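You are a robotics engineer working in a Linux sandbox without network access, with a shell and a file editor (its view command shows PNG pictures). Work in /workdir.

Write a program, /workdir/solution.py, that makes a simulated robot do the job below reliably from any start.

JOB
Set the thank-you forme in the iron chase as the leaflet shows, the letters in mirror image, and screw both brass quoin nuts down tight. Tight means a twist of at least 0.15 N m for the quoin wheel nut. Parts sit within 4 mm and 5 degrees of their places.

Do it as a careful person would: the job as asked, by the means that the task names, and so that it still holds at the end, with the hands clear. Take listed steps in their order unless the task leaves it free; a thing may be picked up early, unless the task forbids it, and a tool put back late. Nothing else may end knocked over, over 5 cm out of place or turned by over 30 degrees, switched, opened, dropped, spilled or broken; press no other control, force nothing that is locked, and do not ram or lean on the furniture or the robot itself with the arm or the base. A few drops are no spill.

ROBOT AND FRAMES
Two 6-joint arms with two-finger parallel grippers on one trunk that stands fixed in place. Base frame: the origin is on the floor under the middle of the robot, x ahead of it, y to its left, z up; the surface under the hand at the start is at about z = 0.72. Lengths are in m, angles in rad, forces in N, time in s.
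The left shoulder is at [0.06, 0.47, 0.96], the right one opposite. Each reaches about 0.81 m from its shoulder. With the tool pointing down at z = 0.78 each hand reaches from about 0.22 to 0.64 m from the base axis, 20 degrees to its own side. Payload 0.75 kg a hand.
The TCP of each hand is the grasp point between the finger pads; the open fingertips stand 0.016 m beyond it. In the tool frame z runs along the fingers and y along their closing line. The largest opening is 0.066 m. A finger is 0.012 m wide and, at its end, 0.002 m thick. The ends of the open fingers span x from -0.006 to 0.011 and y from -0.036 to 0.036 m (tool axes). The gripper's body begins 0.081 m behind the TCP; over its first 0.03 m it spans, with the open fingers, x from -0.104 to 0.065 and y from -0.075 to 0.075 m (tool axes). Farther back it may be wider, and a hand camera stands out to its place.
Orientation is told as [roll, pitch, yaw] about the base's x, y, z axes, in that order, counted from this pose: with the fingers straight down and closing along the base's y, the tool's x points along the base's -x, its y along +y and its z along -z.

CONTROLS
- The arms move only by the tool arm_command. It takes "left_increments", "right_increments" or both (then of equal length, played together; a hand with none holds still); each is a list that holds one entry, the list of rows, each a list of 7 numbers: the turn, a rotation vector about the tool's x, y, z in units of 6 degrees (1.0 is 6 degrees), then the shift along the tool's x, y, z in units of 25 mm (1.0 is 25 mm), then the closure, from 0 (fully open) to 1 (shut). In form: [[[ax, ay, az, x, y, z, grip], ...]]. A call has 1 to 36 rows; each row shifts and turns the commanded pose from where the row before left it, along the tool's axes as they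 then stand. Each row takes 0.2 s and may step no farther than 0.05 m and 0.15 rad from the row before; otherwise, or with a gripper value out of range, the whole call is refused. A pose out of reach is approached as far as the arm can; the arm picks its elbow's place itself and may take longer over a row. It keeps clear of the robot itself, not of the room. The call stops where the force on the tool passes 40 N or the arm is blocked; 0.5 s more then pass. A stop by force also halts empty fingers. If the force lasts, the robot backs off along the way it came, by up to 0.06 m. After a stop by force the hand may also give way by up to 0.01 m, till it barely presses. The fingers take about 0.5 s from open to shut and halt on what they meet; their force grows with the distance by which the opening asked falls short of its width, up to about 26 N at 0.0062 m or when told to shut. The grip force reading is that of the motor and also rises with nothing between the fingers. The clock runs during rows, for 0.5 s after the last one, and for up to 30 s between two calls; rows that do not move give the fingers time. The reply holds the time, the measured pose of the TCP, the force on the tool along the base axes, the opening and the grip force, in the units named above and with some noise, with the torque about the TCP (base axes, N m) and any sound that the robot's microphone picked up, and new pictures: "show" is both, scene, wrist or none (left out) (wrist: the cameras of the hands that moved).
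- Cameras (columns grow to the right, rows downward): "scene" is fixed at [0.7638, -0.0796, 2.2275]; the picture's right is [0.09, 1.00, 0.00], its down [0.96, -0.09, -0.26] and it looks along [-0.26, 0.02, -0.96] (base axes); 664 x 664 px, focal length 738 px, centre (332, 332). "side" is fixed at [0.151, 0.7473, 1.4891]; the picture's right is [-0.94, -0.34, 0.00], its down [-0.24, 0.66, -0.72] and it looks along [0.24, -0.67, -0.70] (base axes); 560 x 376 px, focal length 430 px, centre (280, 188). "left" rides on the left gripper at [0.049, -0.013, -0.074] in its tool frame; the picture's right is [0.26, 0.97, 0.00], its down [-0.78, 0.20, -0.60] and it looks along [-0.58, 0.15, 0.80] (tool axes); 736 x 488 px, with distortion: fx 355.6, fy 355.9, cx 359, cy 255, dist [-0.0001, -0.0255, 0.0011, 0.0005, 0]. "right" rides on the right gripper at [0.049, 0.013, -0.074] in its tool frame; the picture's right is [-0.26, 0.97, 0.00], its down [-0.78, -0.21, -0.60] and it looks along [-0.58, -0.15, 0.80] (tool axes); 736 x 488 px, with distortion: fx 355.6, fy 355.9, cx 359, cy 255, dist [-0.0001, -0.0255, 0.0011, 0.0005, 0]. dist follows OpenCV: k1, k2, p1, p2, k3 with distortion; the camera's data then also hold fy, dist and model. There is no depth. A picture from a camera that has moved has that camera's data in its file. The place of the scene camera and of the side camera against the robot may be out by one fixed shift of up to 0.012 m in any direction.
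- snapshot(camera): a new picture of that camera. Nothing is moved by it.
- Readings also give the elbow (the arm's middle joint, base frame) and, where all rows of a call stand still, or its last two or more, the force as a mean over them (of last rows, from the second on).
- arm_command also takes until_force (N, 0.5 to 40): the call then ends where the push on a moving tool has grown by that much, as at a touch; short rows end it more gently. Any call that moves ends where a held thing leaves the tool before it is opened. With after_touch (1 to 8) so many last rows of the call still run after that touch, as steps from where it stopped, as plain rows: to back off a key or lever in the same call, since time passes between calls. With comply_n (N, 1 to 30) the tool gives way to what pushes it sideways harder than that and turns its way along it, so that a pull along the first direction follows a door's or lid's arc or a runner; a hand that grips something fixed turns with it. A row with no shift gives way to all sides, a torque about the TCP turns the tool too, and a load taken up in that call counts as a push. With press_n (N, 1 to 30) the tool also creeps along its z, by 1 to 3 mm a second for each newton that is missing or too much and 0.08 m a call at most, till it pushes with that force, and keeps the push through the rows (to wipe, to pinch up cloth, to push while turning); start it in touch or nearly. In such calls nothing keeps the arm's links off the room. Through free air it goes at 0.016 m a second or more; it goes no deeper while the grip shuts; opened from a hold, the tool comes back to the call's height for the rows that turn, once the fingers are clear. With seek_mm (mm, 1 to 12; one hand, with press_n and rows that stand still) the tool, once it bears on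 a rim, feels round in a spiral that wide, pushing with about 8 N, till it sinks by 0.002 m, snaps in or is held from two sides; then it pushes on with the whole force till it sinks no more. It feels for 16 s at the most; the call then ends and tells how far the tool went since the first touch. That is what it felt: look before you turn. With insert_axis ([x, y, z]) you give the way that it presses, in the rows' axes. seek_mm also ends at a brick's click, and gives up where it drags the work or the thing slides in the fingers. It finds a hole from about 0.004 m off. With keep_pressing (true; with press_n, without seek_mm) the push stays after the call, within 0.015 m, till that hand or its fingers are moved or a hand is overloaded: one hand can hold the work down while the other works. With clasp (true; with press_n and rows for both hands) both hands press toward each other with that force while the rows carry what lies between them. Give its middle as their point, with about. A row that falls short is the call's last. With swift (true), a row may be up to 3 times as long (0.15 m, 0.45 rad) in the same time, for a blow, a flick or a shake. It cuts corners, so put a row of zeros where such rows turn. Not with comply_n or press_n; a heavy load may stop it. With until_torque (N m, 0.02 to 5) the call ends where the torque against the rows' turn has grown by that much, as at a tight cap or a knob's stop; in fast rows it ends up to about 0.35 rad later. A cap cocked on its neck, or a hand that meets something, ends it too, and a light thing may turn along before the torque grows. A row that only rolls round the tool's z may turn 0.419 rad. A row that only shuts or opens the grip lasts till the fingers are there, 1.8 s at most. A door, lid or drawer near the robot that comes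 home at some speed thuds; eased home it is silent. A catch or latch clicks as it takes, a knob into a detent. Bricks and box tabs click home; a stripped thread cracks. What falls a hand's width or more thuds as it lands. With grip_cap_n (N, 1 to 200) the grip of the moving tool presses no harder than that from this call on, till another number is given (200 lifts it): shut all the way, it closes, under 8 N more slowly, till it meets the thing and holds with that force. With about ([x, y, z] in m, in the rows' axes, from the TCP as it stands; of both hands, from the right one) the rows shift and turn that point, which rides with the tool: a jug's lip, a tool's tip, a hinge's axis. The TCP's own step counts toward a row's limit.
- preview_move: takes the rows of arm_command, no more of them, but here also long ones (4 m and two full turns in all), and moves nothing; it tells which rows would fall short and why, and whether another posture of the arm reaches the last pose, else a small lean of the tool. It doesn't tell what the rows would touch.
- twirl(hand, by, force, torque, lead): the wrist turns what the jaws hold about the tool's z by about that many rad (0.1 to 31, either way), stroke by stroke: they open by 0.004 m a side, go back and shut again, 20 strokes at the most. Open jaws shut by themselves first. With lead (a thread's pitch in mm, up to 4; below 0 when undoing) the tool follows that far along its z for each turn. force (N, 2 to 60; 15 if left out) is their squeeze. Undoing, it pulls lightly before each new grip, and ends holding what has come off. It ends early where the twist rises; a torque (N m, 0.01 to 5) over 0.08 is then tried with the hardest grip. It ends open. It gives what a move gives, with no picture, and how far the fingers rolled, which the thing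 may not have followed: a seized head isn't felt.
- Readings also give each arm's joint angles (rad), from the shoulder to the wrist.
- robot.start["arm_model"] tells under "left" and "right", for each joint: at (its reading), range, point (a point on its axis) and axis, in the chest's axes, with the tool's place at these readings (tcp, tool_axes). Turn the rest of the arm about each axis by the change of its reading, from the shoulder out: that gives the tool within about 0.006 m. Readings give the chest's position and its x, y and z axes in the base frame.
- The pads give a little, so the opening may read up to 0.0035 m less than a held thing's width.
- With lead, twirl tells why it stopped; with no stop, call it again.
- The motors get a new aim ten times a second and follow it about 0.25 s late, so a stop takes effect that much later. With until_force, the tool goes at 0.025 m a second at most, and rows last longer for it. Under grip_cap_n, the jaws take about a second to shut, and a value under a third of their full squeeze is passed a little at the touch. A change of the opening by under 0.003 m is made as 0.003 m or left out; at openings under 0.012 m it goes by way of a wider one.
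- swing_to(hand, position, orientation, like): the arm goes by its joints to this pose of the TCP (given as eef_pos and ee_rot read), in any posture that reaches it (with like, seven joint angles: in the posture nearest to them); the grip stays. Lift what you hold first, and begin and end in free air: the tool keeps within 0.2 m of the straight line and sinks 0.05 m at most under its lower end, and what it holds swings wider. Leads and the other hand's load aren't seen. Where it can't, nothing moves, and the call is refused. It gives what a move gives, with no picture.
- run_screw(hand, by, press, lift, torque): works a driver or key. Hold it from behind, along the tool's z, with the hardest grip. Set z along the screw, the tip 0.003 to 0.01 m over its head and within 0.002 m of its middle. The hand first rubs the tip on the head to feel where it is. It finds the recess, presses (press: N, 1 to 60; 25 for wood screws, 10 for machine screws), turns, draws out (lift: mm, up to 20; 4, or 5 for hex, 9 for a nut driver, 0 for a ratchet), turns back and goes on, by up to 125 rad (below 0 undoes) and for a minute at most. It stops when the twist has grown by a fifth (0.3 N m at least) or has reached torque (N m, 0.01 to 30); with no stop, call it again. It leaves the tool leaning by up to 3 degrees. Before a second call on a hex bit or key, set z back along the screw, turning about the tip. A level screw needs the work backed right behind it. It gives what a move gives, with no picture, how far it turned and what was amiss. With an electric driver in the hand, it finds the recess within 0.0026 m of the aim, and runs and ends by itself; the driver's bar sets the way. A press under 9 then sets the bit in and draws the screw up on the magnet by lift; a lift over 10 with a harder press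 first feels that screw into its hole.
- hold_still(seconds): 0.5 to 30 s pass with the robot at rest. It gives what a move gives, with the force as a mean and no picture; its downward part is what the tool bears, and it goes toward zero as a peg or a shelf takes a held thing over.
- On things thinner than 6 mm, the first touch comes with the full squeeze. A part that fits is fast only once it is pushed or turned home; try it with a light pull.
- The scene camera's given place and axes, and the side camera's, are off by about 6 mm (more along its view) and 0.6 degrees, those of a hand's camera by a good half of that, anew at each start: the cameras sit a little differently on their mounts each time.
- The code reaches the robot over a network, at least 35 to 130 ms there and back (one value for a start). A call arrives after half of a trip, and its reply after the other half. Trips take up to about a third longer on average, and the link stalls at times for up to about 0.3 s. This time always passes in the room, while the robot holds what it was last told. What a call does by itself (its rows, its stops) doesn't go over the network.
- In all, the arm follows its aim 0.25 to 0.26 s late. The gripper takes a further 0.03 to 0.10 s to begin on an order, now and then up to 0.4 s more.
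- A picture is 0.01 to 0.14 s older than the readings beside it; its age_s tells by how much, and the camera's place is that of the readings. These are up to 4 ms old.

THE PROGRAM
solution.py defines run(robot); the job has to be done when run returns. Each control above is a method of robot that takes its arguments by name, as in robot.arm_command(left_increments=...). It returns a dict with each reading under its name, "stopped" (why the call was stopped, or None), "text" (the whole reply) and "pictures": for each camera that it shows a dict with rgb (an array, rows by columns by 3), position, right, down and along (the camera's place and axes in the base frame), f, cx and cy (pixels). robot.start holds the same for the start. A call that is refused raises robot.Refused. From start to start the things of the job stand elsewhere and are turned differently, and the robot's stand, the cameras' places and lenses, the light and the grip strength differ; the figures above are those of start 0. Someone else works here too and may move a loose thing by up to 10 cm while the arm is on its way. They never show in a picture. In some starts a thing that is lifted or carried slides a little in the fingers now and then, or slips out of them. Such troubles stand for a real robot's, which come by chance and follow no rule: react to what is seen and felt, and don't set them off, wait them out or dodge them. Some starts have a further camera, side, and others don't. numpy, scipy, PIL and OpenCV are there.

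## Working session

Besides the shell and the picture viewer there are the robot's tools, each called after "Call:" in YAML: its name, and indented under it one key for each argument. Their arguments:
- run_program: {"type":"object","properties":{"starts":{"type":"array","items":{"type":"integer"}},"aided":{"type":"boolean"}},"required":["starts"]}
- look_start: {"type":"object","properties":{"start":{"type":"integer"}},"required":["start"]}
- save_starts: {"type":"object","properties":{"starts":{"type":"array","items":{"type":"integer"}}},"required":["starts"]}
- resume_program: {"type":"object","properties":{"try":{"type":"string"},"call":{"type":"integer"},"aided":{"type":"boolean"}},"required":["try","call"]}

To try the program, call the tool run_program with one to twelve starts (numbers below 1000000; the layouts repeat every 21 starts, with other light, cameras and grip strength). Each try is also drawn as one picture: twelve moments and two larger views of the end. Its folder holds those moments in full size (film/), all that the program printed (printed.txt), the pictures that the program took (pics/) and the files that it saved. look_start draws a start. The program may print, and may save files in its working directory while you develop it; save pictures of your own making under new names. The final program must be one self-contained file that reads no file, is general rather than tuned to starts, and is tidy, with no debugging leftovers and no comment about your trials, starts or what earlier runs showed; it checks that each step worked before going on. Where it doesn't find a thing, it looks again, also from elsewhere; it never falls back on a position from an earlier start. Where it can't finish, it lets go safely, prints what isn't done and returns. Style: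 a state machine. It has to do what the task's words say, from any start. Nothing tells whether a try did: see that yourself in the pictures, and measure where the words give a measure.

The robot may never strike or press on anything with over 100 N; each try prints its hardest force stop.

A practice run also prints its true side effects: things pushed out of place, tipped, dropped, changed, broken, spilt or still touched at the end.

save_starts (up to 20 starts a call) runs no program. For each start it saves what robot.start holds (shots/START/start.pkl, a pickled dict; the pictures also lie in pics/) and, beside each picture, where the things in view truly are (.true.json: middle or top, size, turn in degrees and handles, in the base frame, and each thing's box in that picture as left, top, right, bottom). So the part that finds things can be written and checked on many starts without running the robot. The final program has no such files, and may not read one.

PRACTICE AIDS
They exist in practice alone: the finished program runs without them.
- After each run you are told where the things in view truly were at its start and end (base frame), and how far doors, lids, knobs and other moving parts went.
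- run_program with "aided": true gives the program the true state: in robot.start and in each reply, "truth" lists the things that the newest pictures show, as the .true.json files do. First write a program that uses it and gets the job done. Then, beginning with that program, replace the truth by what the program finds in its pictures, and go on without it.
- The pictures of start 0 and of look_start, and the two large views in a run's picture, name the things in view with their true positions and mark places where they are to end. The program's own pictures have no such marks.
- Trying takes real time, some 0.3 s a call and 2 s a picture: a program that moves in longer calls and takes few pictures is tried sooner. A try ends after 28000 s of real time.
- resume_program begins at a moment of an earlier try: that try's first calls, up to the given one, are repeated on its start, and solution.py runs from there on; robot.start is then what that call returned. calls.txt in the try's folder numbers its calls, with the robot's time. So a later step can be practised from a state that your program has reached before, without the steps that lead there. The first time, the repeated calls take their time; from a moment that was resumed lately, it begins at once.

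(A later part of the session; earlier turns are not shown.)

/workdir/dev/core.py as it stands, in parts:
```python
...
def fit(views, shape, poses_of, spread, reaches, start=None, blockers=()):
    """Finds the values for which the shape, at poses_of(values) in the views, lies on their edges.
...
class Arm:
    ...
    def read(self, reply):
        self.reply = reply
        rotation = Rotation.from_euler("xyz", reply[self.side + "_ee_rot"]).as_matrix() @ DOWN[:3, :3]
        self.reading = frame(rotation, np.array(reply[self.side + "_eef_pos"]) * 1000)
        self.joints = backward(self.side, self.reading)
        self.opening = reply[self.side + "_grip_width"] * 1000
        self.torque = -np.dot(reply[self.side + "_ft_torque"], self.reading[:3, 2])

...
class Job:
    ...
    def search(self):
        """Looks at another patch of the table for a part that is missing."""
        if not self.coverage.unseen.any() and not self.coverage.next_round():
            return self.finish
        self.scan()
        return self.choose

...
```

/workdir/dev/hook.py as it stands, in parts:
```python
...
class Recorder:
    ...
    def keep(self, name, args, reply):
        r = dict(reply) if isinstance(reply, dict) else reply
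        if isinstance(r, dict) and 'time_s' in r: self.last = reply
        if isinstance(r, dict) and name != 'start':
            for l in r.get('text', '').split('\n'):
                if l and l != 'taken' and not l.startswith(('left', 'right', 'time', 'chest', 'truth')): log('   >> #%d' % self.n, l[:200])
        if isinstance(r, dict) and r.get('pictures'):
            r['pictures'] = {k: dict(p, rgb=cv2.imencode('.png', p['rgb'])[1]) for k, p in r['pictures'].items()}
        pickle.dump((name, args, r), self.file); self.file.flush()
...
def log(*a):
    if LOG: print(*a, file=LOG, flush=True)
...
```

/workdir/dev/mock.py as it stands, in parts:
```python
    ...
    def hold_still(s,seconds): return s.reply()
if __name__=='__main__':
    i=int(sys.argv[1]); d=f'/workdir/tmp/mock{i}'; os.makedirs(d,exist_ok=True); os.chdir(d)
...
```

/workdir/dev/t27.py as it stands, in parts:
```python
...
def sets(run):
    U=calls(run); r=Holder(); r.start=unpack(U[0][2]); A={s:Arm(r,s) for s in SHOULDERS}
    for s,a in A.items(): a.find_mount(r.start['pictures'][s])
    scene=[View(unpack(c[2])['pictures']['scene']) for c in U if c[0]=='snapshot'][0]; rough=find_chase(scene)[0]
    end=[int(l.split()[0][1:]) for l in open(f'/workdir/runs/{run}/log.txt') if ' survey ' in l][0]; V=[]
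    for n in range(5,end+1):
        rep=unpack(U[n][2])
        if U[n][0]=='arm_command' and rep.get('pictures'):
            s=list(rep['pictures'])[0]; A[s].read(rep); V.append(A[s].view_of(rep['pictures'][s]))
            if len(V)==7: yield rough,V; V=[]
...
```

```bash
cd /workdir; ls runs/016_start0; python - <<'EOF'
import re
for s in (0,3):
    L=open(f'runs/016_start{s}/log.txt').read().split('\n')
    i=[k for k,l in enumerate(L) if 'start_nut' in l][0]
    print('=====',s)
    out=[]
    for l in L[i:]:
        l=l.strip()
        if l.startswith(('align','settle')): continue
        if l.startswith('#') and ' screw ' in l: out.append('\n'+l.split()[0]); continue
        l=re.sub(r'contact miss ','',l); l=re.sub(r'\s+',' ',l); l=re.sub(r'^#\d+ (on stud|\[)',r'\1',l); l=re.sub(r' q3 [\d.]+','',l)
        out.append(l[:110]+' |')
    print(' '.join(out))
EOF
```

```text
calls.pkl
calls.txt
film
film.png
log.txt
pics
printed.txt
solution.py
states.pkl
===== 0
#132 t356 cpu69 start_nut nut | #133 in hand sh 1.00 n 40 [ 0.1 0. -0.5 -0.1 1.4 0. ] open 22.9 | [ 1.6 -2.7 3.7] F [-8.5 13.6 5.4] tq -0.06 op 22.7 | [ 1.1 -2.4 5.2] F [ 4.3 -8.3 -1.9] tq 0.01 op 22.7 | [ 0.9 -2. 3.3] F [-8.9 11.6 3.5] tq -0.03 op 22.7 | [ 0. 1.1 -2.6] F [ 0.6 -2. -5.6] tq 0.04 op 22.7 | !! #139 start_nut: the nut does not take the thread | #139 t366 cpu69 recover nut | #141 t368 cpu69 carry nut | #142 t371 cpu69 start_nut nut | #143 in hand sh 1.00 n 40 [ 0.3 -0. -0.2 -0. 2.5 0. ] open 22.7 | [-0.1 -0.3 3.6] F [-11.7 18.5 9.5] tq -0.03 op 22.5 | [ 0. -0.3 5. ] F [-12.8 20.7 9.9] tq -0.15 op 22.5 | [-1.1 -1.3 3.2] F [-13.6 18.3 7.6] tq -0.07 op 22.4 | [-0.4 0.4 -6.8] F [ 15.7 -22.5 -16. ] tq -0.07 op 22.4 | [-0.3 0.2 0.2] F [ 3.2 -6. -8.8] tq -0.11 op 22.4 | #154 t387 cpu69 choose nut |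 
#154 stroke right 30 tilt 0 | on stud [-0.4 0.2 7.9] sh 0.94 n 45 | [0.1 0.1 1.2] F [-6.3 -6.1 2.6] tq 0.02 op 34.5 | [-1. 1. 0.1] F [11.1 12.9 -6.9] tq 0.03 op 22.7 | 
#162 on stud [-0.4 0.4 7.3] sh 0.96 n 46 | [ 0.9 -0.7 0.7] F [-3.9 -6. 2.8] tq 0.03 op 34.7 | [-1.5 1.7 0.1] F [11.9 13.8 -7.6] tq 0.04 op 22.9 | 
#169 on stud [-0.3 0.3 6.7] sh 0.98 n 47 | [-1.1 -1.5 -1.2] F [-6.5 -7.5 2.5] tq -0.00 op 34.8 | [-0.6 0.6 -1.6] F [12.6 13. -8.8] tq 0.06 op 22.9 | 
#176 on stud [-0.5 0.6 5.5] sh 0.98 n 47 | [1.9 1. 1.1] F [0. 0.3 2.9] tq -0.03 op 34.8 | [-2.3 2.4 -0. ] F [ 4.4 5.2 -10.6] tq 0.06 op 22.5 | 
#183 on stud [-0.4 0.4 4.9] sh 0.96 n 46 | [-0.1 -1.2 -1. ] F [-2.1 -2.5 3.3] tq 0.02 op 34.5 | [-1.3 1.1 -1.7] F [11. 13.4 -8.7] tq 0.06 op 22.4 | 
#190 on stud [-0.5 0.3 4.2] sh 0.92 n 44 | [ 1.7 -1.9 -0.1] F [-0.2 -0.1 2.6] tq 0.04 op 35.4 | [-1.4 1.6 -0.2] F [ 7.9 8.9 -4.3] tq 0.05 op 22.5 | 
#199 on stud [-0.5 0.3 3.5] sh 0.98 n 47 | [ 0. 0.5 -2.3] F [-4. -4.6 1.9] tq 0.04 op 35.5 | [-1.2 1.1 -3. ] F [ 9.6 10.9 -7.4] tq 0.07 op 22.6 | 
#206 on stud [-0.6 0.4 2.6] sh 0.98 n 47 | [ 0.7 1.2 -0.5] F [-0.5 0.1 3. ] tq 0.04 op 34.6 | [-1.6 1.9 -1.8] F [ 2.9 4. -6.9] tq 0.07 op 22.7 | 
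#213 on stud [-0.5 0.6 2.1] sh 0.98 n 47 | [ 0.1 -0.5 -3. ] F [-5.7 -4.5 1.3] tq 0.05 op 34.8 | [-2. 2.6 -0. ] F [ 8.4 10.1 0. ] tq 0.04 op 22.9 | 
#221 on stud [-0.4 0.5 1.5] sh 0.92 n 44 | [0.5 0.9 0.2] F [1.2 1.9 2.9] tq -0.04 op 34.8 | [-0.2 0.2 -1.2] F [ 8.2 8. -5.1] tq 0.29 op 23.0 | 
#228 on stud [-0.4 0.5 0.7] sh 0.88 n 42 | [-0.2 1.5 -0.1] F [-1.2 0.2 2.1] tq -0.01 op 34.8 | >> #234 stops so far: 1, the hardest at 45 N | >> #234 stopped in row 16 (right hand): the force on the tool passed its limit at 45 N (the readings are from  | !! #234 screw: stopped in row 16 (right hand): the force on the tool passed its limit at 45 N (the readings ar | #234 t646 cpu79 recover nut | >> #235 stops so far: 1, the hardest at 45 N | >> #236 stops so far: 1, the hardest at 45 N | >> #237 stops so far: 1, the hardest at 45 N | #237 t651 cpu79 choose nut | 
#237 stroke right 30 tilt 0 | >> #238 stops so far: 1, the hardest at 45 N | >> #239 stops so far: 1, the hardest at 45 N | on stud [-0.6 0.3 0.4] sh 0.88 n 42 | >> #240 stops so far: 1, the hardest at 45 N | [1.2 1.9 2.4] F [-5.7 -7. 3.1] tq -0.02 op 35.0 | >> #241 stops so far: 1, the hardest at 45 N | [1.3 1.6 3.8] F [-2.7 -2.6 2.4] tq -0.01 op 35.0 | >> #242 stops so far: 1, the hardest at 45 N | >> #243 stops so far: 1, the hardest at 45 N | >> #244 stops so far: 1, the hardest at 45 N | [ 5.8 -9.3 1.3] F [-1.5 -5.9 -5.4] tq 0.12 op 19.8 | >> #245 stops so far: 1, the hardest at 45 N | 
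#245 >> #246 stops so far: 1, the hardest at 45 N | >> #247 stops so far: 1, the hardest at 45 N | >> #248 stops so far: 1, the hardest at 45 N | on stud [-0.4 -0. 0.7] sh 0.85 n 41 | >> #249 stops so far: 1, the hardest at 45 N | [0.6 1.2 1.1] F [-6.6 -7.8 2.3] tq 0.02 op 34.6 | >> #250 stops so far: 1, the hardest at 45 N | >> #251 stops so far: 1, the hardest at 45 N | [-0.6 0.1 0.6] F [ 7.4 7.2 -5.3] tq 0.19 op 23.0 | >> #252 stops so far: 1, the hardest at 45 N | 
#252 >> #253 stops so far: 1, the hardest at 45 N | >> #254 stops so far: 1, the hardest at 45 N | >> #255 stops so far: 1, the hardest at 45 N | on stud [-0.6 0.5 0.5] sh 0.92 n 44 | >> #256 stops so far: 1, the hardest at 45 N | [-1. 1.2 -0.6] F [1.1 1.2 3.7] tq -0.06 op 34.8 | >> #257 stops so far: 1, the hardest at 45 N | >> #258 stops so far: 1, the hardest at 45 N | [-0.6 -0. 0.1] F [ 8.8 9.7 -4.7] tq 0.30 op 23.0 | >> #259 stops so far: 1, the hardest at 45 N | 
#259 >> #260 stops so far: 1, the hardest at 45 N | >> #261 stops so far: 1, the hardest at 45 N | >> #262 stops so far: 1, the hardest at 45 N | on stud [-0.6 0.6 0.4] sh 0.90 n 43 | >> #263 stops so far: 1, the hardest at 45 N | [ 0.2 -0.3 0. ] F [1.2 1.4 2.8] tq -0.03 op 34.8 | >> #264 stops so far: 1, the hardest at 45 N | >> #265 stops so far: 1, the hardest at 45 N | [-0.6 0.4 0.2] F [ 7.7 6.6 -4.2] tq 0.24 op 22.9 | >> #266 stops so far: 1, the hardest at 45 N | 
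#266 >> #267 stops so far: 1, the hardest at 45 N | >> #268 stops so far: 1, the hardest at 45 N | >> #269 stops so far: 1, the hardest at 45 N | on stud [-0.5 0.6 0.5] sh 0.88 n 42 | >> #270 stops so far: 1, the hardest at 45 N | #270 t754 cpu83 next_slot nut | #270 t754 cpu83 choose nut | #270 t754 cpu83 inspect nut | >> #271 stops so far: 1, the hardest at 45 N | >> #272 stops so far: 1, the hardest at 45 N | >> #273 stops so far: 1, the hardest at 45 N | >> #274 stops so far: 1, the hardest at 45 N | #274 spot nut:0.92 E:0.52 | #274 t766 cpu85 grasp nut | plan left tilt 0 tip [0. 0. 1.5] w 24 staged 279.0 20.0 720.0 -0.0d | >> #275 stops so far: 1, the hardest at 45 N | >> #276 stops so far: 1, the hardest at 45 N | #276 near nut sh 1.00 n 48 moved [-0.7 -0.1 -0.1 0. -0. -0. ] doubt [0.1 0.1 0.2] | >> #277 stops so far: 1, the hardest at 45 N | >> #278 stops so far: 1, the hardest at 45 N | [ 1.3 -0.7 1.5] F [-1.6 3.1 3.7] tq -0.00 op 36.0 | >> #279 stops so far: 1, the hardest at 45 N | >> #280 stops so far: 1, the hardest at 45 N | >> #281 stops so far: 1, the hardest at 45 N | >> #282 stops so far: 1, the hardest at 45 N | >> #283 stops so far: 1, the hardest at 45 N | #283 in hand sh 0.76 n 29 [ 0.1 0.1 0.2 -0.1 -1.4 -0. ] open 22.5 | #283 t786 cpu86 carry nut | >> #284 stops so far: 1, the hardest at 45 N | #284 t789 cpu86 stage nut | >> #285 stops so far: 1, the hardest at 45 N | #285 in hand sh 0.79 n 30 [-0.1 0.1 0.2 -0. -0.2 -0. ] open 22.5 | >> #286 stops so far: 1, the hardest at 45 N | [-0.2 -1. 1.8] F [-3.2 8.8 4.7] tq -0.12 op 22.5 | >> #287 stops so far: 1, the hardest at 45 N | >> #288 stops so far: 1, the hardest at 45 N | #288 t797 cpu86 choose nut | #288 t797 cpu86 inspect nut | >> #289 stops so far: 1, the hardest at 45 N | >> #290 stops so far: 1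, the hardest at 45 N | #290 spot nut:0.92 | #290 t799 cpu87 grasp nut | plan right tilt 0 tip [0. 0. 1.5] w 24 gap [0. 0.] 484.5 -162.6 745.0 0.2d | >> #291 stops so far: 1, the hardest at 45 N | >> #292 stops so far: 1, the hardest at 45 N | >> #293 stops so far: 1, the hardest at 45 N | #293 near nut sh 0.88 n 42 moved [ 0.5 -0.6 -0.1 -0. -0. -0. ] doubt [0.1 0.1 0.2] | >> #294 stops so far: 1, the hardest at 45 N | >> #295 stops so far: 1, the hardest at 45 N | >> #296 stops so far: 1, the hardest at 45 N | [-0.3 -0.8 -0.6] F [-4. -9.3 3.1] tq -0.02 op 35.9 | >> #297 stops so far: 1, the hardest at 45 N | >> #298 stops so far: 1, the hardest at 45 N | >> #299 stops so far: 1, the hardest at 45 N | #299 in hand sh 1.00 n 38 [-0.2 0.1 0.1 -0. -0.2 -0. ] open 22.6 | #299 t823 cpu88 carry nut | >> #300 stops so far: 1, the hardest at 45 N | #300 t826 cpu88 start_nut nut | >> #301 stops so far: 1, the hardest at 45 N | #301 in hand sh 0.89 n 34 [-0.3 -0.1 0.4 0.1 -0.2 0. ] open 22.6 true-fit [-4.5 -0. ] z-53.6 0.1d | >> #302 stops so far: 1, the hardest at 45 N | >> #303 stops so far: 1, the hardest at 45 N | >> #304 stops so far: 1, the hardest at 45 N | >> #305 stops so far: 1, the hardest at 45 N | [0.5 0.5 3.2] F [-11.1 -7.7 7.5] tq 0.05 op 22.4 | >> #306 stops so far: 1, the hardest at 45 N | [0.5 0.4 4.6] F [ 1. 0.7 11.6] tq -0.01 op 22.4 | >> #307 stops so far: 1, the hardest at 45 N | [ 1.1 -0.5 2.9] F [ 8.9 6.2 -1.6] tq 0.02 op 22.4 | >> #308 stops so far: 1, the hardest at 45 N | [-0.3 -0. -6.8] F [ 5.9 5. -17.4] tq -0.01 op 22.4 | >> #309 stops so far: 1, the hardest at 45 N | [-0.1 -0. 0.1] F [ 1.7 1.4 -1.9] tq 0.03 op 22.4 | >> #310 stops so far: 1, the hardest at 45 N | >> #311 stops so far: 1, the hardest at 45 N | #311 t841 cpu88 choose nut | 
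#311 stroke right 30 tilt 0 | >> #312 stops so far: 1, the hardest at 45 N | >> #313 stops so far: 1, the hardest at 45 N | on stud [-0.3 -0.5 7.3] sh 0.96 n 46 | >> #314 stops so far: 1, the hardest at 45 N | [-1. 0.4 -0.6] F [-6.6 -4.8 2.9] tq -0.00 op 35.4 | >> #315 stops so far: 1, the hardest at 45 N | >> #316 stops so far: 1, the hardest at 45 N | [ 0.1 -1.9 -1.6] F [ 8.3 4. -5.7] tq 0.02 op 22.7 | >> #317 stops so far: 1, the hardest at 45 N | 
#317 >> #318 stops so far: 1, the hardest at 45 N | >> #319 stops so far: 1, the hardest at 45 N | >> #320 stops so far: 1, the hardest at 45 N | on stud [-0.2 -0.5 6.6] sh 0.98 n 47 | >> #321 stops so far: 1, the hardest at 45 N | [-0.3 0.7 -0.7] F [-4.4 -2.7 2.2] tq -0.01 op 34.8 | >> #322 stops so far: 1, the hardest at 45 N | >> #323 stops so far: 1, the hardest at 45 N | [-0. -1.3 -1.6] F [ 9.1 4.8 -5.8] tq -0.01 op 22.5 | >> #324 stops so far: 1, the hardest at 45 N | 
#324 >> #325 stops so far: 1, the hardest at 45 N | >> #326 stops so far: 1, the hardest at 45 N | >> #327 stops so far: 1, the hardest at 45 N | on stud [-0.1 -0.6 6. ] sh 0.96 n 46 | >> #328 stops so far: 1, the hardest at 45 N | [-0.2 0.5 -1.2] F [-2.2 -1.2 3.1] tq 0.05 op 35.5 | >> #329 stops so far: 1, the hardest at 45 N | >> #330 stops so far: 1, the hardest at 45 N | [ 0.1 -1.3 -2.4] F [ 9.7 4.4 -4.9] tq 0.08 op 22.5 | >> #331 stops so far: 1, the hardest at 45 N | 
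#331 >> #332 stops so far: 1, the hardest at 45 N | >> #333 stops so far: 1, the hardest at 45 N | >> #334 stops so far: 1, the hardest at 45 N | on stud [-0.2 -0.5 5.1] sh 0.98 n 47 | >> #335 stops so far: 1, the hardest at 45 N | [-0.1 0.8 -0.3] F [0.5 0.9 4. ] tq 0.01 op 35.5 | >> #336 stops so far: 1, the hardest at 45 N | >> #337 stops so far: 1, the hardest at 45 N | [ 0.1 -1.6 -2.4] F [ 7.7 4.7 -4.8] tq 0.04 op 22.7 | >> #338 stops so far: 1, the hardest at 45 N | 
#338 >> #339 stops so far: 1, the hardest at 45 N | >> #340 stops so far: 1, the hardest at 45 N | >> #341 stops so far: 1, the hardest at 45 N | on stud [-0.1 -0.6 4.6] sh 0.96 n 46 | >> #342 stops so far: 1, the hardest at 45 N | [ 0.4 1. -0.1] F [0.2 1.2 3.4] tq 0.01 op 34.7 | >> #343 stops so far: 1, the hardest at 45 N | >> #344 stops so far: 1, the hardest at 45 N | [ 0.3 -1.1 -1.6] F [ 2.7 0.9 -2.5] tq 0.04 op 22.9 | >> #345 stops so far: 1, the hardest at 45 N | 
#345 >> #346 stops so far: 1, the hardest at 45 N | >> #347 stops so far: 1, the hardest at 45 N | >> #348 stops so far: 1, the hardest at 45 N | on stud [-0.2 -0.6 3.8] sh 0.98 n 47 | >> #349 stops so far: 1, the hardest at 45 N | [2.5 2.5 2.5] F [-3.4 -2.2 2.7] tq -0.01 op 34.8 | >> #350 stops so far: 1, the hardest at 45 N | [-0.5 0.5 -2.1] F [ 1. -0.1 2.6] tq -0.03 op 34.8 | >> #351 stops so far: 1, the hardest at 45 N | >> #352 stops so far: 1, the hardest at 45 N | >> #353 stops so far: 1, the hardest at 45 N | >> #354 stops so far: 1, the hardest at 45 N | [-0.3 -0.4 -1.9] F [ 3.8 1.7 -2. ] tq 0.01 op 22.9 | >> #355 stops so far: 1, the hardest at 45 N | 
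#355 >> #356 stops so far: 1, the hardest at 45 N | >> #357 stops so far: 1, the hardest at 45 N | >> #358 stops so far: 1, the hardest at 45 N | on stud [ 0.1 -0.7 3.2] sh 0.96 n 46 | >> #359 stops so far: 1, the hardest at 45 N | [-0.1 1.6 0.7] F [1.5 1.3 3.4] tq 0.02 op 34.8 | >> #360 stops so far: 1, the hardest at 45 N | >> #361 stops so far: 1, the hardest at 45 N | [ 0.6 -1.8 -0.8] F [ 6.6 3.4 -1.4] tq 0.02 op 22.5 | >> #362 stops so far: 1, the hardest at 45 N | 
#362 >> #363 stops so far: 1, the hardest at 45 N | >> #364 stops so far: 1, the hardest at 45 N | >> #365 stops so far: 1, the hardest at 45 N | on stud [-0.1 -0.6 2.3] sh 0.98 n 47 | >> #366 stops so far: 1, the hardest at 45 N | [-0.5 1.7 -1.6] F [-2.7 -0.8 3.6] tq 0.00 op 34.5 | >> #367 stops so far: 1, the hardest at 45 N | >> #368 stops so far: 1, the hardest at 45 N | [ 0.2 -1.8 -3.1] F [ 1.1 0.2 -4.7] tq 0.09 op 22.4 | >> #369 stops so far: 1, the hardest at 45 N | 
#369 >> #370 stops so far: 1, the hardest at 45 N | >> #371 stops so far: 1, the hardest at 45 N | >> #372 stops so far: 1, the hardest at 45 N | on stud [-0. -0.6 1.7] sh 0.98 n 47 | >> #373 stops so far: 1, the hardest at 45 N | [ 0.6 2.8 -0.1] F [ 0.1 -0.8 3.4] tq -0.04 op 35.4 | >> #374 stops so far: 1, the hardest at 45 N | >> #375 stops so far: 1, the hardest at 45 N | >> #376 stops so far: 1, the hardest at 45 N | >> #377 stops so far: 1, the hardest at 45 N | >> #378 stops so far: 1, the hardest at 45 N | [-0.1 -0.3 -1.5] F [ 8. 5.2 -3.2] tq 0.05 op 22.4 | >> #379 stops so far: 1, the hardest at 45 N | 
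#379 >> #380 stops so far: 1, the hardest at 45 N | >> #381 stops so far: 1, the hardest at 45 N | >> #382 stops so far: 1, the hardest at 45 N | on stud [-0.2 -0.5 0.8] sh 0.88 n 42 | >> #383 stops so far: 1, the hardest at 45 N | [3. 1.9 0.2] F [0.6 0.8 3.7] tq 0.02 op 35.4 | >> #384 stops so far: 1, the hardest at 45 N | >> #385 stops so far: 1, the hardest at 45 N | >> #386 stops so far: 1, the hardest at 45 N | >> #387 stops so far: 1, the hardest at 45 N | >> #388 stops so far: 1, the hardest at 45 N | [-3.2 9. -0.7] F [ 7.8 8.8 -0.5] tq -0.05 op 20.9 | >> #389 stops so far: 1, the hardest at 45 N | 
#389 >> #390 stops so far: 1, the hardest at 45 N | >> #391 stops so far: 1, the hardest at 45 N | >> #392 stops so far: 1, the hardest at 45 N | on stud [-0.1 -0.5 0.3] sh 0.85 n 41 | >> #393 stops so far: 1, the hardest at 45 N | [ 2.7 2.5 -0.7] F [ 0. -1.2 3.4] tq -0.05 op 34.8 | >> #394 stops so far: 1, the hardest at 45 N | >> #395 stops so far: 1, the hardest at 45 N | >> #396 stops so far: 1, the hardest at 45 N | >> #397 stops so far: 1, the hardest at 45 N | >> #398 stops so far: 2, the hardest at 45 N | >> #398 stopped in row 14 (right hand): the force on the tool passed its limit at 40 N (the readings are from  | !! #398 screw: stopped in row 14 (right hand): the force on the tool passed its limit at 40 N (the readings ar | #398 t1102 cpu98 recover nut | >> #399 stops so far: 2, the hardest at 45 N | >> #400 stops so far: 2, the hardest at 45 N | >> #401 stops so far: 2, the hardest at 45 N | #401 t1107 cpu98 choose nut | 
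#401 stroke right 30 tilt 0 | >> #402 stops so far: 2, the hardest at 45 N | >> #403 stops so far: 2, the hardest at 45 N | on stud [-0.2 -0.5 0.2] sh 0.88 n 42 | >> #404 stops so far: 2, the hardest at 45 N | [1.5 0.6 4.2] F [-6.5 -5.4 2.9] tq 0.04 op 34.8 | >> #405 stops so far: 2, the hardest at 45 N | [0.6 1.3 4. ] F [-7.3 -4.6 3.5] tq 0.02 op 34.8 | >> #406 stops so far: 2, the hardest at 45 N | >> #407 stops so far: 2, the hardest at 45 N | >> #408 stops so far: 2, the hardest at 45 N | >> #409 stops so far: 2, the hardest at 45 N | [-0.7 1.4 1.8] F [13.3 8.9 -6.3] tq 0.29 op 22.5 | >> #410 stops so far: 2, the hardest at 45 N | 
#410 >> #411 stops so far: 2, the hardest at 45 N | >> #412 stops so far: 2, the hardest at 45 N | >> #413 stops so far: 2, the hardest at 45 N | on stud [-0. -0.6 0.3] sh 0.85 n 41 | >> #414 stops so far: 2, the hardest at 45 N | [0.5 0.7 2. ] F [-7.9 -5. 3.3] tq 0.02 op 35.5 | >> #415 stops so far: 2, the hardest at 45 N | >> #416 stops so far: 2, the hardest at 45 N | [ 0.2 -1.2 1.7] F [13. 8.5 -7.1] tq 0.31 op 22.5 | >> #417 stops so far: 2, the hardest at 45 N | 
#417 >> #418 stops so far: 2, the hardest at 45 N | >> #419 stops so far: 2, the hardest at 45 N | >> #420 stops so far: 2, the hardest at 45 N | on stud [-0.2 -0.6 0.4] sh 0.85 n 41 | >> #421 stops so far: 2, the hardest at 45 N | #421 t1163 cpu100 next_slot nut | #421 t1163 cpu100 choose | #421 t1163 cpu100 finish | >> #422 stops so far: 2, the hardest at 45 N | !! #422 to do 0 |  |
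===== 3
#180 t483 cpu76 start_nut nut | #181 in hand sh 0.97 n 38 [ 0.7 -0.1 -1.6 0. 0.5 -0.1] open 22.6 | [0.6 0.6 2.8] F [-2. 2.7 10. ] tq 0.00 op 22.6 | [0.6 0.6 4.2] F [-6.6 6.4 12.2] tq 0.00 op 22.6 | [ 0.5 -0.6 2.6] F [-7.8 7.4 6.8] tq 0.04 op 22.3 | [-0.2 0. -6.5] F [ 6.9 -7.7 -18.1] tq -0.03 op 22.3 | [-0. 0.1 0.1] F [-7.4 6.9 5.5] tq -0.07 op 22.3 | #190 t498 cpu76 choose nut | 
#190 stroke left 30 tilt 0 | on stud [-0.3 0.3 6.6] sh 0.96 n 46 | [ 0.4 0.5 -1. ] F [-5. 4.5 3. ] tq -0.07 op 35.4 | [-0.9 -0.4 -1.5] F [ 3.4 -5.5 -6.7] tq 0.11 op 22.9 | 
#197 on stud [-0.4 0.3 5.8] sh 0.96 n 46 | [1.3 0.3 0. ] F [ 2.4 -1.6 3.6] tq 0.02 op 34.8 | [-1.4 -0.4 -1.2] F [ 6. -9.5 -4.7] tq 0.02 op 22.9 | 
#204 on stud [-0.4 0.3 5.2] sh 0.96 n 46 | [ 1.3 1.2 -0.9] F [-6.5 6.3 3.2] tq -0.05 op 35.1 | [-2.2 -0.5 -1.7] F [ 3.4 -5.8 -6.9] tq -0.01 op 22.9 | 
#211 on stud [-0.3 0.4 4.4] sh 0.98 n 47 | [ 2. 1.4 -0.7] F [-3.2 2.7 2.4] tq 0.00 op 34.8 | [-2. -0.6 -1. ] F [ 1.9 -2.8 -1.9] tq 0.01 op 22.6 | 
#219 on stud [-0.4 0.2 3.9] sh 0.98 n 47 | [ 2.5 -0.7 0.5] F [ 1. -0.9 3.6] tq -0.05 op 34.5 | [-1.1 -0.6 -0.1] F [ 2.3 -5.3 0.1] tq -0.00 op 22.6 | 
#228 on stud [-0.4 0. 3.2] sh 0.96 n 46 | [ 1.3 0.3 -0.3] F [ 0.3 -1.6 2.6] tq -0.09 op 34.5 | [-1.5 -0.5 -1.5] F [ 3.5 -5.9 -7.7] tq 0.01 op 22.6 | 
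#235 on stud [-0.4 0.4 2.4] sh 0.98 n 47 | [ 2.6 -0.1 0.8] F [ 1.2 -0.8 3.1] tq -0.03 op 34.5 | [-1.5 -0.6 -1. ] F [ 2.1 -4.4 -6.4] tq -0.01 op 22.6 | 
#243 on stud [-0.4 0.3 1.8] sh 0.98 n 47 | [ 0.7 1.2 -0.1] F [-2.3 1.9 2.9] tq -0.04 op 34.8 | [-1.7 -0.5 -0.9] F [-0.1 -4.5 -7.6] tq 0.00 op 22.9 | 
#250 on stud [-0.4 0. 1.2] sh 0.94 n 45 | [ 1. 2.3 -0.4] F [-3.6 3.3 3.2] tq -0.03 op 34.8 | [-0.9 -0.1 -0.7] F [ 5.4 -8.3 0.2] tq -0.00 op 22.9 | 
#259 on stud [-0.4 0.1 0.2] sh 0.94 n 45 | [ 3. -1.2 1.8] F [ 1.5 -1.9 3.4] tq 0.03 op 35.1 | [-5.3 -2.7 0.1] F [-2.5 -3. 1.2] tq 0.28 op 22.9 | 
#269 on stud [-0.5 0.1 -0. ] sh 0.94 n 45 | [ 3.7 -1. 2.1] F [ 2. -1.8 2.1] tq -0.06 op 34.8 | [ 4.1 -1. 1.5] F [-2.1 2.3 2.5] tq 0.01 op 34.8 | >> #277 stopped in row 21 (left hand): the held thing left the tool; the commanded pose is now the measured on | !! #277 screw: stopped in row 21 (left hand): the held thing left the tool; the commanded pose is now the meas | #277 t755 cpu83 recover nut | #280 t759 cpu83 choose nut | 
#280 stroke left 30 tilt 0 | on stud [-0.3 0.3 -0.5] sh 0.96 n 46 | [0.5 0. 3.1] F [-6.9 6.1 3.3] tq 0.05 op 35.1 | [ 1.5 -2. 3.7] F [-3.3 2.7 3.6] tq -0.08 op 35.1 | [1. 0.7 2.2] F [ 5.9 -5. -8.8] tq 0.23 op 22.9 | 
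#289 on stud [-0.4 0.2 -0.1] sh 0.88 n 42 | [-0. 0.7 0.3] F [-6.4 5.9 4.1] tq 0.08 op 34.8 | [1. 1.2 1.6] F [ 9.9 -10.2 -8.7] tq 0.16 op 23.2 | 
#296 on stud [-0.4 0.2 -0.3] sh 0.94 n 45 | [-0.1 0.8 -1.3] F [-6.1 6.4 3.2] tq 0.09 op 35.1 | [1.8 1.5 1.4] F [ 7.7 -9. -8.5] tq 0.11 op 23.2 | 
#303 on stud [-0.4 0.1 -0.2] sh 0.90 n 43 | [0.8 1. 0.8] F [-2.2 2.7 4. ] tq 0.06 op 35.1 | [-0.4 0.3 0.9] F [ 2.4 -5.4 -8.6] tq 0.15 op 23.2 | 
#310 on stud [-0.3 0.2 -0.5] sh 0.94 n 45 | [2.5 0.5 1. ] F [-6.5 5.7 3.6] tq 0.04 op 35.1 | >> #318 stopped in row 13 (left hand): the held thing left the tool; the commanded pose is now the measured on | !! #318 screw: stopped in row 13 (left hand): the held thing left the tool; the commanded pose is now the meas | #318 t870 cpu88 recover nut | #321 t874 cpu88 choose nut | 
#321 stroke left 30 tilt 0 | on stud [-0.4 -0.1 0.1] sh 0.94 n 45 | [-0.7 1.2 0.7] F [-4.9 4.4 3. ] tq 0.10 op 35.1 | [0. 0.4 0.6] F [ 7.1 -8.5 -6.2] tq 0.11 op 23.2 | 
#327 on stud [-0.5 0.1 -0.1] sh 0.94 n 45 | [-1.4 -0.8 -0.2] F [-5.9 6. 1.9] tq 0.07 op 35.1 | [-1.1 -0.3 0.2] F [ 2.9 -4.4 -6.1] tq 0.25 op 23.2 | 
#334 on stud [-0.4 0.1 -0. ] sh 0.96 n 46 | [-1.7 -0.5 -1.3] F [1.3 0. 3. ] tq 0.04 op 35.1 | [-7.4 -3. 0.3] F [ 0.5 -4.5 -1.8] tq 0.07 op 21.7 | 
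#341 on stud [-0.4 0.1 -0.4] sh 0.90 n 43 | [-0.2 0.3 -0.3] F [-1. 1.1 4.1] tq 0.06 op 34.8 | [-11.1 -5.2 0.4] F [-2.2 -3.8 0.5] tq 0.01 op 18.8 | 
#348 on stud [-0.4 0.3 -0.4] sh 0.94 n 45 | [-0. -1.1 0.7] F [-0.7 0.2 4.3] tq 0.06 op 34.8 | >> #354 stopped in row 30 (left hand): the held thing left the tool; the commanded pose is now the measured on | !! #354 screw: stopped in row 30 (left hand): the held thing left the tool; the commanded pose is now the meas | #354 t981 cpu92 recover nut | #357 t985 cpu92 choose nut | 
#357 stroke left 30 tilt 0 | on stud [-0.5 0.7 -0.6] sh 0.90 n 43 | [-1.4 0.9 0.8] F [-5.8 4.7 3. ] tq 0.07 op 35.1 | >> #363 stopped in row 16 (left hand): the held thing left the tool; the commanded pose is now the measured on | !! #363 screw: stopped in row 16 (left hand): the held thing left the tool; the commanded pose is now the meas | #363 t1002 cpu92 recover nut | #366 t1006 cpu93 choose nut | #366 t1006 cpu93 finish nut | !! #367 to do 2 |  |
```

```bash
cd /workdir; sed -i "s/not l.startswith(('left', 'right', 'time', 'chest', 'truth'))/not l.startswith(('left', 'right', 'time', 'chest', 'truth', 'stops so far'))/" dev/hook.py
cat > dev/lg.py <<'EOF'
"""lg.py RUN FROM TO [short]: the log between two call numbers, compact."""
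import re,sys
def show(run,a,b,short=False):
    n=0; out=[]
    for l in open(f'/workdir/runs/{run}/log.txt'):
        l=re.sub(r'\s+',' ',l.strip()); m=re.search(r'#(\d+)',l)
        if m: n=int(m.group(1))
        if not a<=n<=b or 'stops so far' in l or l.startswith('>>') and 'stopped' in l: continue
        if re.match(r'#\d+ t\d+',l):
            w=l.split()
            if w[3] in('choose','next_slot','carry','survey','search'): continue
            out.append('\n%s %s %s:'%(w[0],w[3],w[4][:5] if len(w)>4 else '')); continue
        if short and l.startswith(('align','settle')): continue
        if ' spot' in l[:12] and short: continue
        l=re.sub(r'^#\d+ ','',l).replace('contact miss ','').replace('[ ','[').replace(' ]',']'); l=re.sub(r' doubt \[.*?\]','',l)
        if short: l=re.sub(r' q3 [\d.]+| sh [\d.]+ n \d+| true-fit.*','',l)
        out.append(l[:150 if not l.startswith('!!') else 90]+' |')
    print(' '.join(out))
if __name__=='__main__': show(sys.argv[1],int(sys.argv[2]),int(sys.argv[3]),len(sys.argv)>4)
EOF
grep -n '!!' runs/016_start1/log.txt | cut -c1-80; python dev/lg.py 016_start1 125 215
```

```text
40:!! #73 grasp: the part does not show under the hand
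105:!! #138 start_nut: the nut does not take the thread
116:!! #150 start_nut: the nut does not take the thread
127:!! #162 start_nut: the nut does not take the thread
407:!! #495 screw: the nut does not go down
411:!! #500 to do 2
[0.6 -1.7 -0.4] F [-6.5 4.9 3.8] tq 0.07 op 35.9 q3 1.58 | settle 1.9 -> 1.9 in 0 | in hand sh 1.00 n 39 [0.1 -0.1 -0.8 -0.2 0.4 0.1] open 22.9 | 
#129 start_nut nut: in hand sh 1.00 n 39 [0.1 0. -0.1 -0.1 0.3 0.1] open 22.9 true-fit [-0.6 2.4] z-53.6 -29.7d | align [-1.4 0.4 -0.4] | settle 4.8 -> 2.1 in 3 | [2.7 -2.8 4.8] F [-8.5 12.9 6.6] tq -0.01 op 22.7 q3 0.80 | [2.7 -2.6 6.1] F [8.7 -14.1 7.7] tq 0.02 op 22.7 q3 0.81 | [3.1 -1.2 4.5] F [-9.5 12.3 5.] tq -0.02 op 22.7 q3 0.76 | [1.4 -0.9 1.6] F [9.7 -13.7 -6.8] tq 0.05 op 22.7 q3 0.75 | !! #138 start_nut: the nut does not take the thread | 
#138 recover nut: 
#141 start_nut nut: in hand sh 1.00 n 39 [-0.5 -0.1 0.5 -0.1 1.5 0.] open 22.7 true-fit [0.6 0.6] z-50.7 -29.7d | align [-1.5 0.4 -0.2] | settle 4.4 -> 2.8 in 3 | [3.6 -2.2 4.6] F [-6.5 11.3 6.2] tq 0.00 op 22.7 q3 0.86 | [3.8 -2.3 6.1] F [0.6 -0.2 7.] tq 0.01 op 22.7 q3 0.86 | [2.7 -1.7 4.6] F [-10.5 12.5 6.2] tq -0.03 op 22.7 q3 0.81 | [-0.8 2.1 -3.4] F [1.2 -2.5 -5.4] tq 0.00 op 22.7 q3 0.80 | !! #150 start_nut: the nut does not take the thread | 
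#150 recover nut: 
#153 start_nut nut: in hand sh 1.00 n 39 [0.1 0. 0.2 -0.1 1.2 0.] open 22.7 true-fit [-0.7 2.9] z-52.8 -30.0d | align [-1.6 0.6 -0.3] | settle 2.3 -> 1.9 in 3 | [2.3 -1.3 4.2] F [-3.2 5.4 7.2] tq -0.07 op 22.7 q3 0.90 | [3.3 -2.9 5.1] F [6.6 -10.7 7.1] tq 0.07 op 22.7 q3 0.90 | [2.6 -0.4 3.9] F [-8.9 10.9 2.8] tq 0.03 op 22.5 q3 0.86 | [0.7 1.1 -1.3] F [4.8 -6.7 -5.9] tq 0.02 op 22.5 q3 0.86 | !! #162 start_nut: the nut does not take the thread | 
#162 recover nut: 
#165 start_nut nut: in hand sh 1.00 n 38 [0. 0.1 -0.1 -0.1 6.6 0.1] open 22.5 true-fit [-0.1 3.6] z-55.0 -29.9d | align [-1.4 -0. -0.3] | settle 2.4 -> 1.5 in 3 | [-0.4 -1. 3.] F [-1.8 -1.3 10.1] tq 0.04 op 22.5 q3 1.08 | [-0.4 -1.1 4.5] F [-10.2 15.2 9.9] tq -0.01 op 22.5 q3 1.08 | [-1.6 -1.4 2.8] F [-10.6 11.4 4.4] tq -0.14 op 22.5 q3 1.03 | [-0.2 0.2 -6.9] F [10.7 -16. -16.4] tq 0.02 op 22.5 q3 1.03 | [-0.2 0.1 0.1] F [-4.4 4.1 -5.2] tq 0.01 op 22.5 q3 1.03 | 
#177 screw nut: stroke right 30 tilt 0 | align [-0.3 0. 0.] | on stud [-0.2 0.1 8.1] sh 0.94 n 45 | [1.3 -0.8 -0.7] F [0.2 0.6 3.8] tq 0.02 op 35.1 q3 1.18 | settle 1.6 -> 1.6 in 0 | [-1.4 1.5 -2.4] F [12.5 14.6 -9.9] tq 0.04 op 22.5 q3 1.20 | 
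#185 screw nut: align [-0.3 -0.2 -0.1] | on stud [-0.1 -0.1 7.5] sh 0.98 n 47 | [1.2 1. 1.4] F [-7.6 -8.5 3.3] tq -0.04 op 35.5 q3 1.19 | settle 2.1 -> 2.1 in 0 | [-1.7 1.8 -0.] F [5.9 7.9 -7.4] tq 0.07 op 22.5 q3 1.19 | 
#192 screw nut: align [-0.3 -0.1 -0.1] | on stud [-0.1 0. 6.8] sh 0.98 n 47 | [0.4 0.4 -1.3] F [1. 2.7 2.5] tq -0.04 op 35.5 q3 1.19 | settle 1.4 -> 1.4 in 0 | [-0.8 0.8 -2.] F [11.5 13.7 -9.6] tq -0.00 op 22.5 q3 1.19 | 
#199 screw nut: align [-0.3 -0.1 -0.] | on stud [-0.2 -0. 5.9] sh 0.98 n 47 | [-1.6 -1.2 -3.8] F [-6.7 -7.4 2.3] tq 0.02 op 34.4 q3 1.20 | settle 4.3 -> 5.2 in 3 | 
#206 screw nut: align [-0.1 -0.1 -0.1] | on stud [-0.2 -0.1 5.9] sh 0.98 n 47 | [-0.3 0.4 -1.8] F [-7.8 -10. 3.4] tq -0.01 op 34.4 q3 1.19 | settle 1.9 -> 1.9 in 0 | [-0.2 0.2 -2.8] F [4.2 5. -11.6] tq -0.01 op 22.7 q3 1.19 | 
#212 screw nut: align [-0.3 -0.1 -0.1] | on stud [-0.2 0.1 5.1] sh 0.98 n 47 |
```

```bash
cd /workdir; python dev/lg.py 016_start1 240 330 s; echo; python dev/lg.py 016_start1 470 500 s; echo; python dev/lg.py 016_start1 66 80
```

```text
#240 screw nut: on stud [-0.3 0.1 2.8] | [2.1 2.8 1.3] F [-0.7 -0.3 3.1] tq -0.00 op 35.5 | 
#246 screw nut: on stud [-0.3 -0. 2.9] | [3.1 4.9 3.1] F [1.1 2.2 3.6] tq -0.06 op 35.5 | [5. 4.5 5.5] F [7.9 7.8 -3.1] tq -0.03 op 35.9 | 
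#253 screw nut: on stud [-0.3 0.2 2.8] | [2.8 2.4 0.6] F [-1.7 -1.5 2.6] tq 0.05 op 35.5 | 
#259 screw nut: on stud [-0.2 -0.1 3.] | [4.3 5. 6.1] F [3.9 5.2 9.6] tq -0.02 op 35.7 | [3.3 5.2 4.] F [5.8 7.4 -0.6] tq -0.01 op 35.5 | [-0.3 0.6 1.8] F [4. 4.6 -0.8] tq 0.01 op 22.3 | 
#269 screw nut: on stud [-0.2 0.2 2.2] | [2.9 4.6 5.3] F [1.9 2.3 3.5] tq -0.00 op 35.3 | [2.2 4.4 4.1] F [-2. -2. 2.4] tq 0.00 op 35.3 | [0.3 -0.9 0.3] F [5.8 5.7 -4.4] tq 0.05 op 22.5 | 
#278 screw nut: on stud [-0.1 -0.1 1.7] | [2.4 3.7 4.5] F [-1.5 -0.7 3.1] tq 0.03 op 35.5 | [2.2 4.1 2.8] F [-3.7 -4.9 2.2] tq 0.02 op 35.5 | 
#286 screw nut: on stud [-0.1 -0. 1.8] | [4.2 5.7 6.] F [-1.8 -2.6 5.4] tq -0.03 op 35.1 | [4.6 6.2 7.5] F [4.1 6.2 11.7] tq -0.00 op 35.9 | 
#293 screw nut: on stud [-0.1 0.1 1.6] | [3.5 4.8 4.7] F [0.1 2.3 2.5] tq 0.01 op 35.5 | [3.4 4.8 3.9] F [-1.8 -1.9 2.4] tq -0.02 op 35.5 | 
#300 screw nut: on stud [-0.1 0.2 1.6] | [4.3 6. 6.4] F [-6.5 -8.8 8.5] tq 0.00 op 35.3 | [4.5 6.2 8.] F [-2.6 -3.7 10.4] tq -0.03 op 35.7 | 
#307 screw nut: on stud [-0.1 0.1 1.7] | [4.2 6.6 6.4] F [-2.9 -2.4 7.3] tq -0.03 op 35.3 | [4.2 6.7 7.9] F [3.2 4.8 7.4] tq -0.04 op 35.3 | 
#314 screw nut: on stud [-0.2 0.1 1.6] | [2.6 3.8 1.8] F [-1.1 -1.3 2.8] tq 0.02 op 35.5 | 
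#320 screw nut: on stud [-0.2 0. 1.6] | [2.8 3.9 4.] F [-2.7 -2.6 2.8] tq 0.00 op 35.5 | [3. 4.1 3.1] F [1.9 3.5 2.5] tq 0.04 op 35.5 | 
#327 screw nut: on stud [-0. -0. 1.7] | [4.9 5.7 6.] F [-1.1 -0.9 7.9] tq 0.02 op 35.5 |

on stud [-0.1 0.1 1.8] | [4.7 6. 6.3] F [2.8 4.8 10.] tq 0.03 op 35.7 | [4.7 6. 7.8] F [5.2 7.2 10.] tq -0.04 op 35.7 | 
#476 screw nut: on stud [-0. 0. 1.8] | [3.3 4.7 4.1] F [2.2 1.4 2.2] tq 0.03 op 35.5 | [1.3 3.2 1.9] F [-7.2 -7.4 2.2] tq -0.05 op 35.5 | 
#483 screw nut: on stud [-0. -0.1 1.8] | [3.4 4. 4.1] F [-1.1 -0.9 2.9] tq -0.03 op 35.5 | [3.6 4.2 4.4] F [2.3 4.3 -2.3] tq -0.05 op 35.5 | [1.4 -2. -0.1] F [1.8 0. -3.9] tq 0.14 op 22.5 | 
#492 screw nut: on stud [-0.1 -0.1 1.1] | !! #495 screw: the nut does not go down | 
#495 recover nut: 
#498 finish nut: !! #500 to do 2 |

spot | 
#66 review quoin: align [-0.2 0.4 0.3] | 
#69 inspect quoin: spot quo:1.00 reg:0.96 quo:0.76 O:0.61 | 
#71 grasp quoin: plan right tilt 0 tip [0. 0. 6.5] w 26 gap [0. 0.] 405.4 -64.0 734.5 89.7d | near quoin sh 0.33 n 42 moved [2.4 0.7 0. 0. 0. 1.2] | !! #73 grasp: the part does not show under the hand | 
#73 recover quoin: 
#76 inspect quoin: spot quo:0.94 quo:0.86 wid:0.84 | 
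#78 grasp quoin: plan right tilt 0 tip [0. 0. 6.5] w 26 gap [0. 0.] 405.4 -64.0 734.5 89.7d |
```

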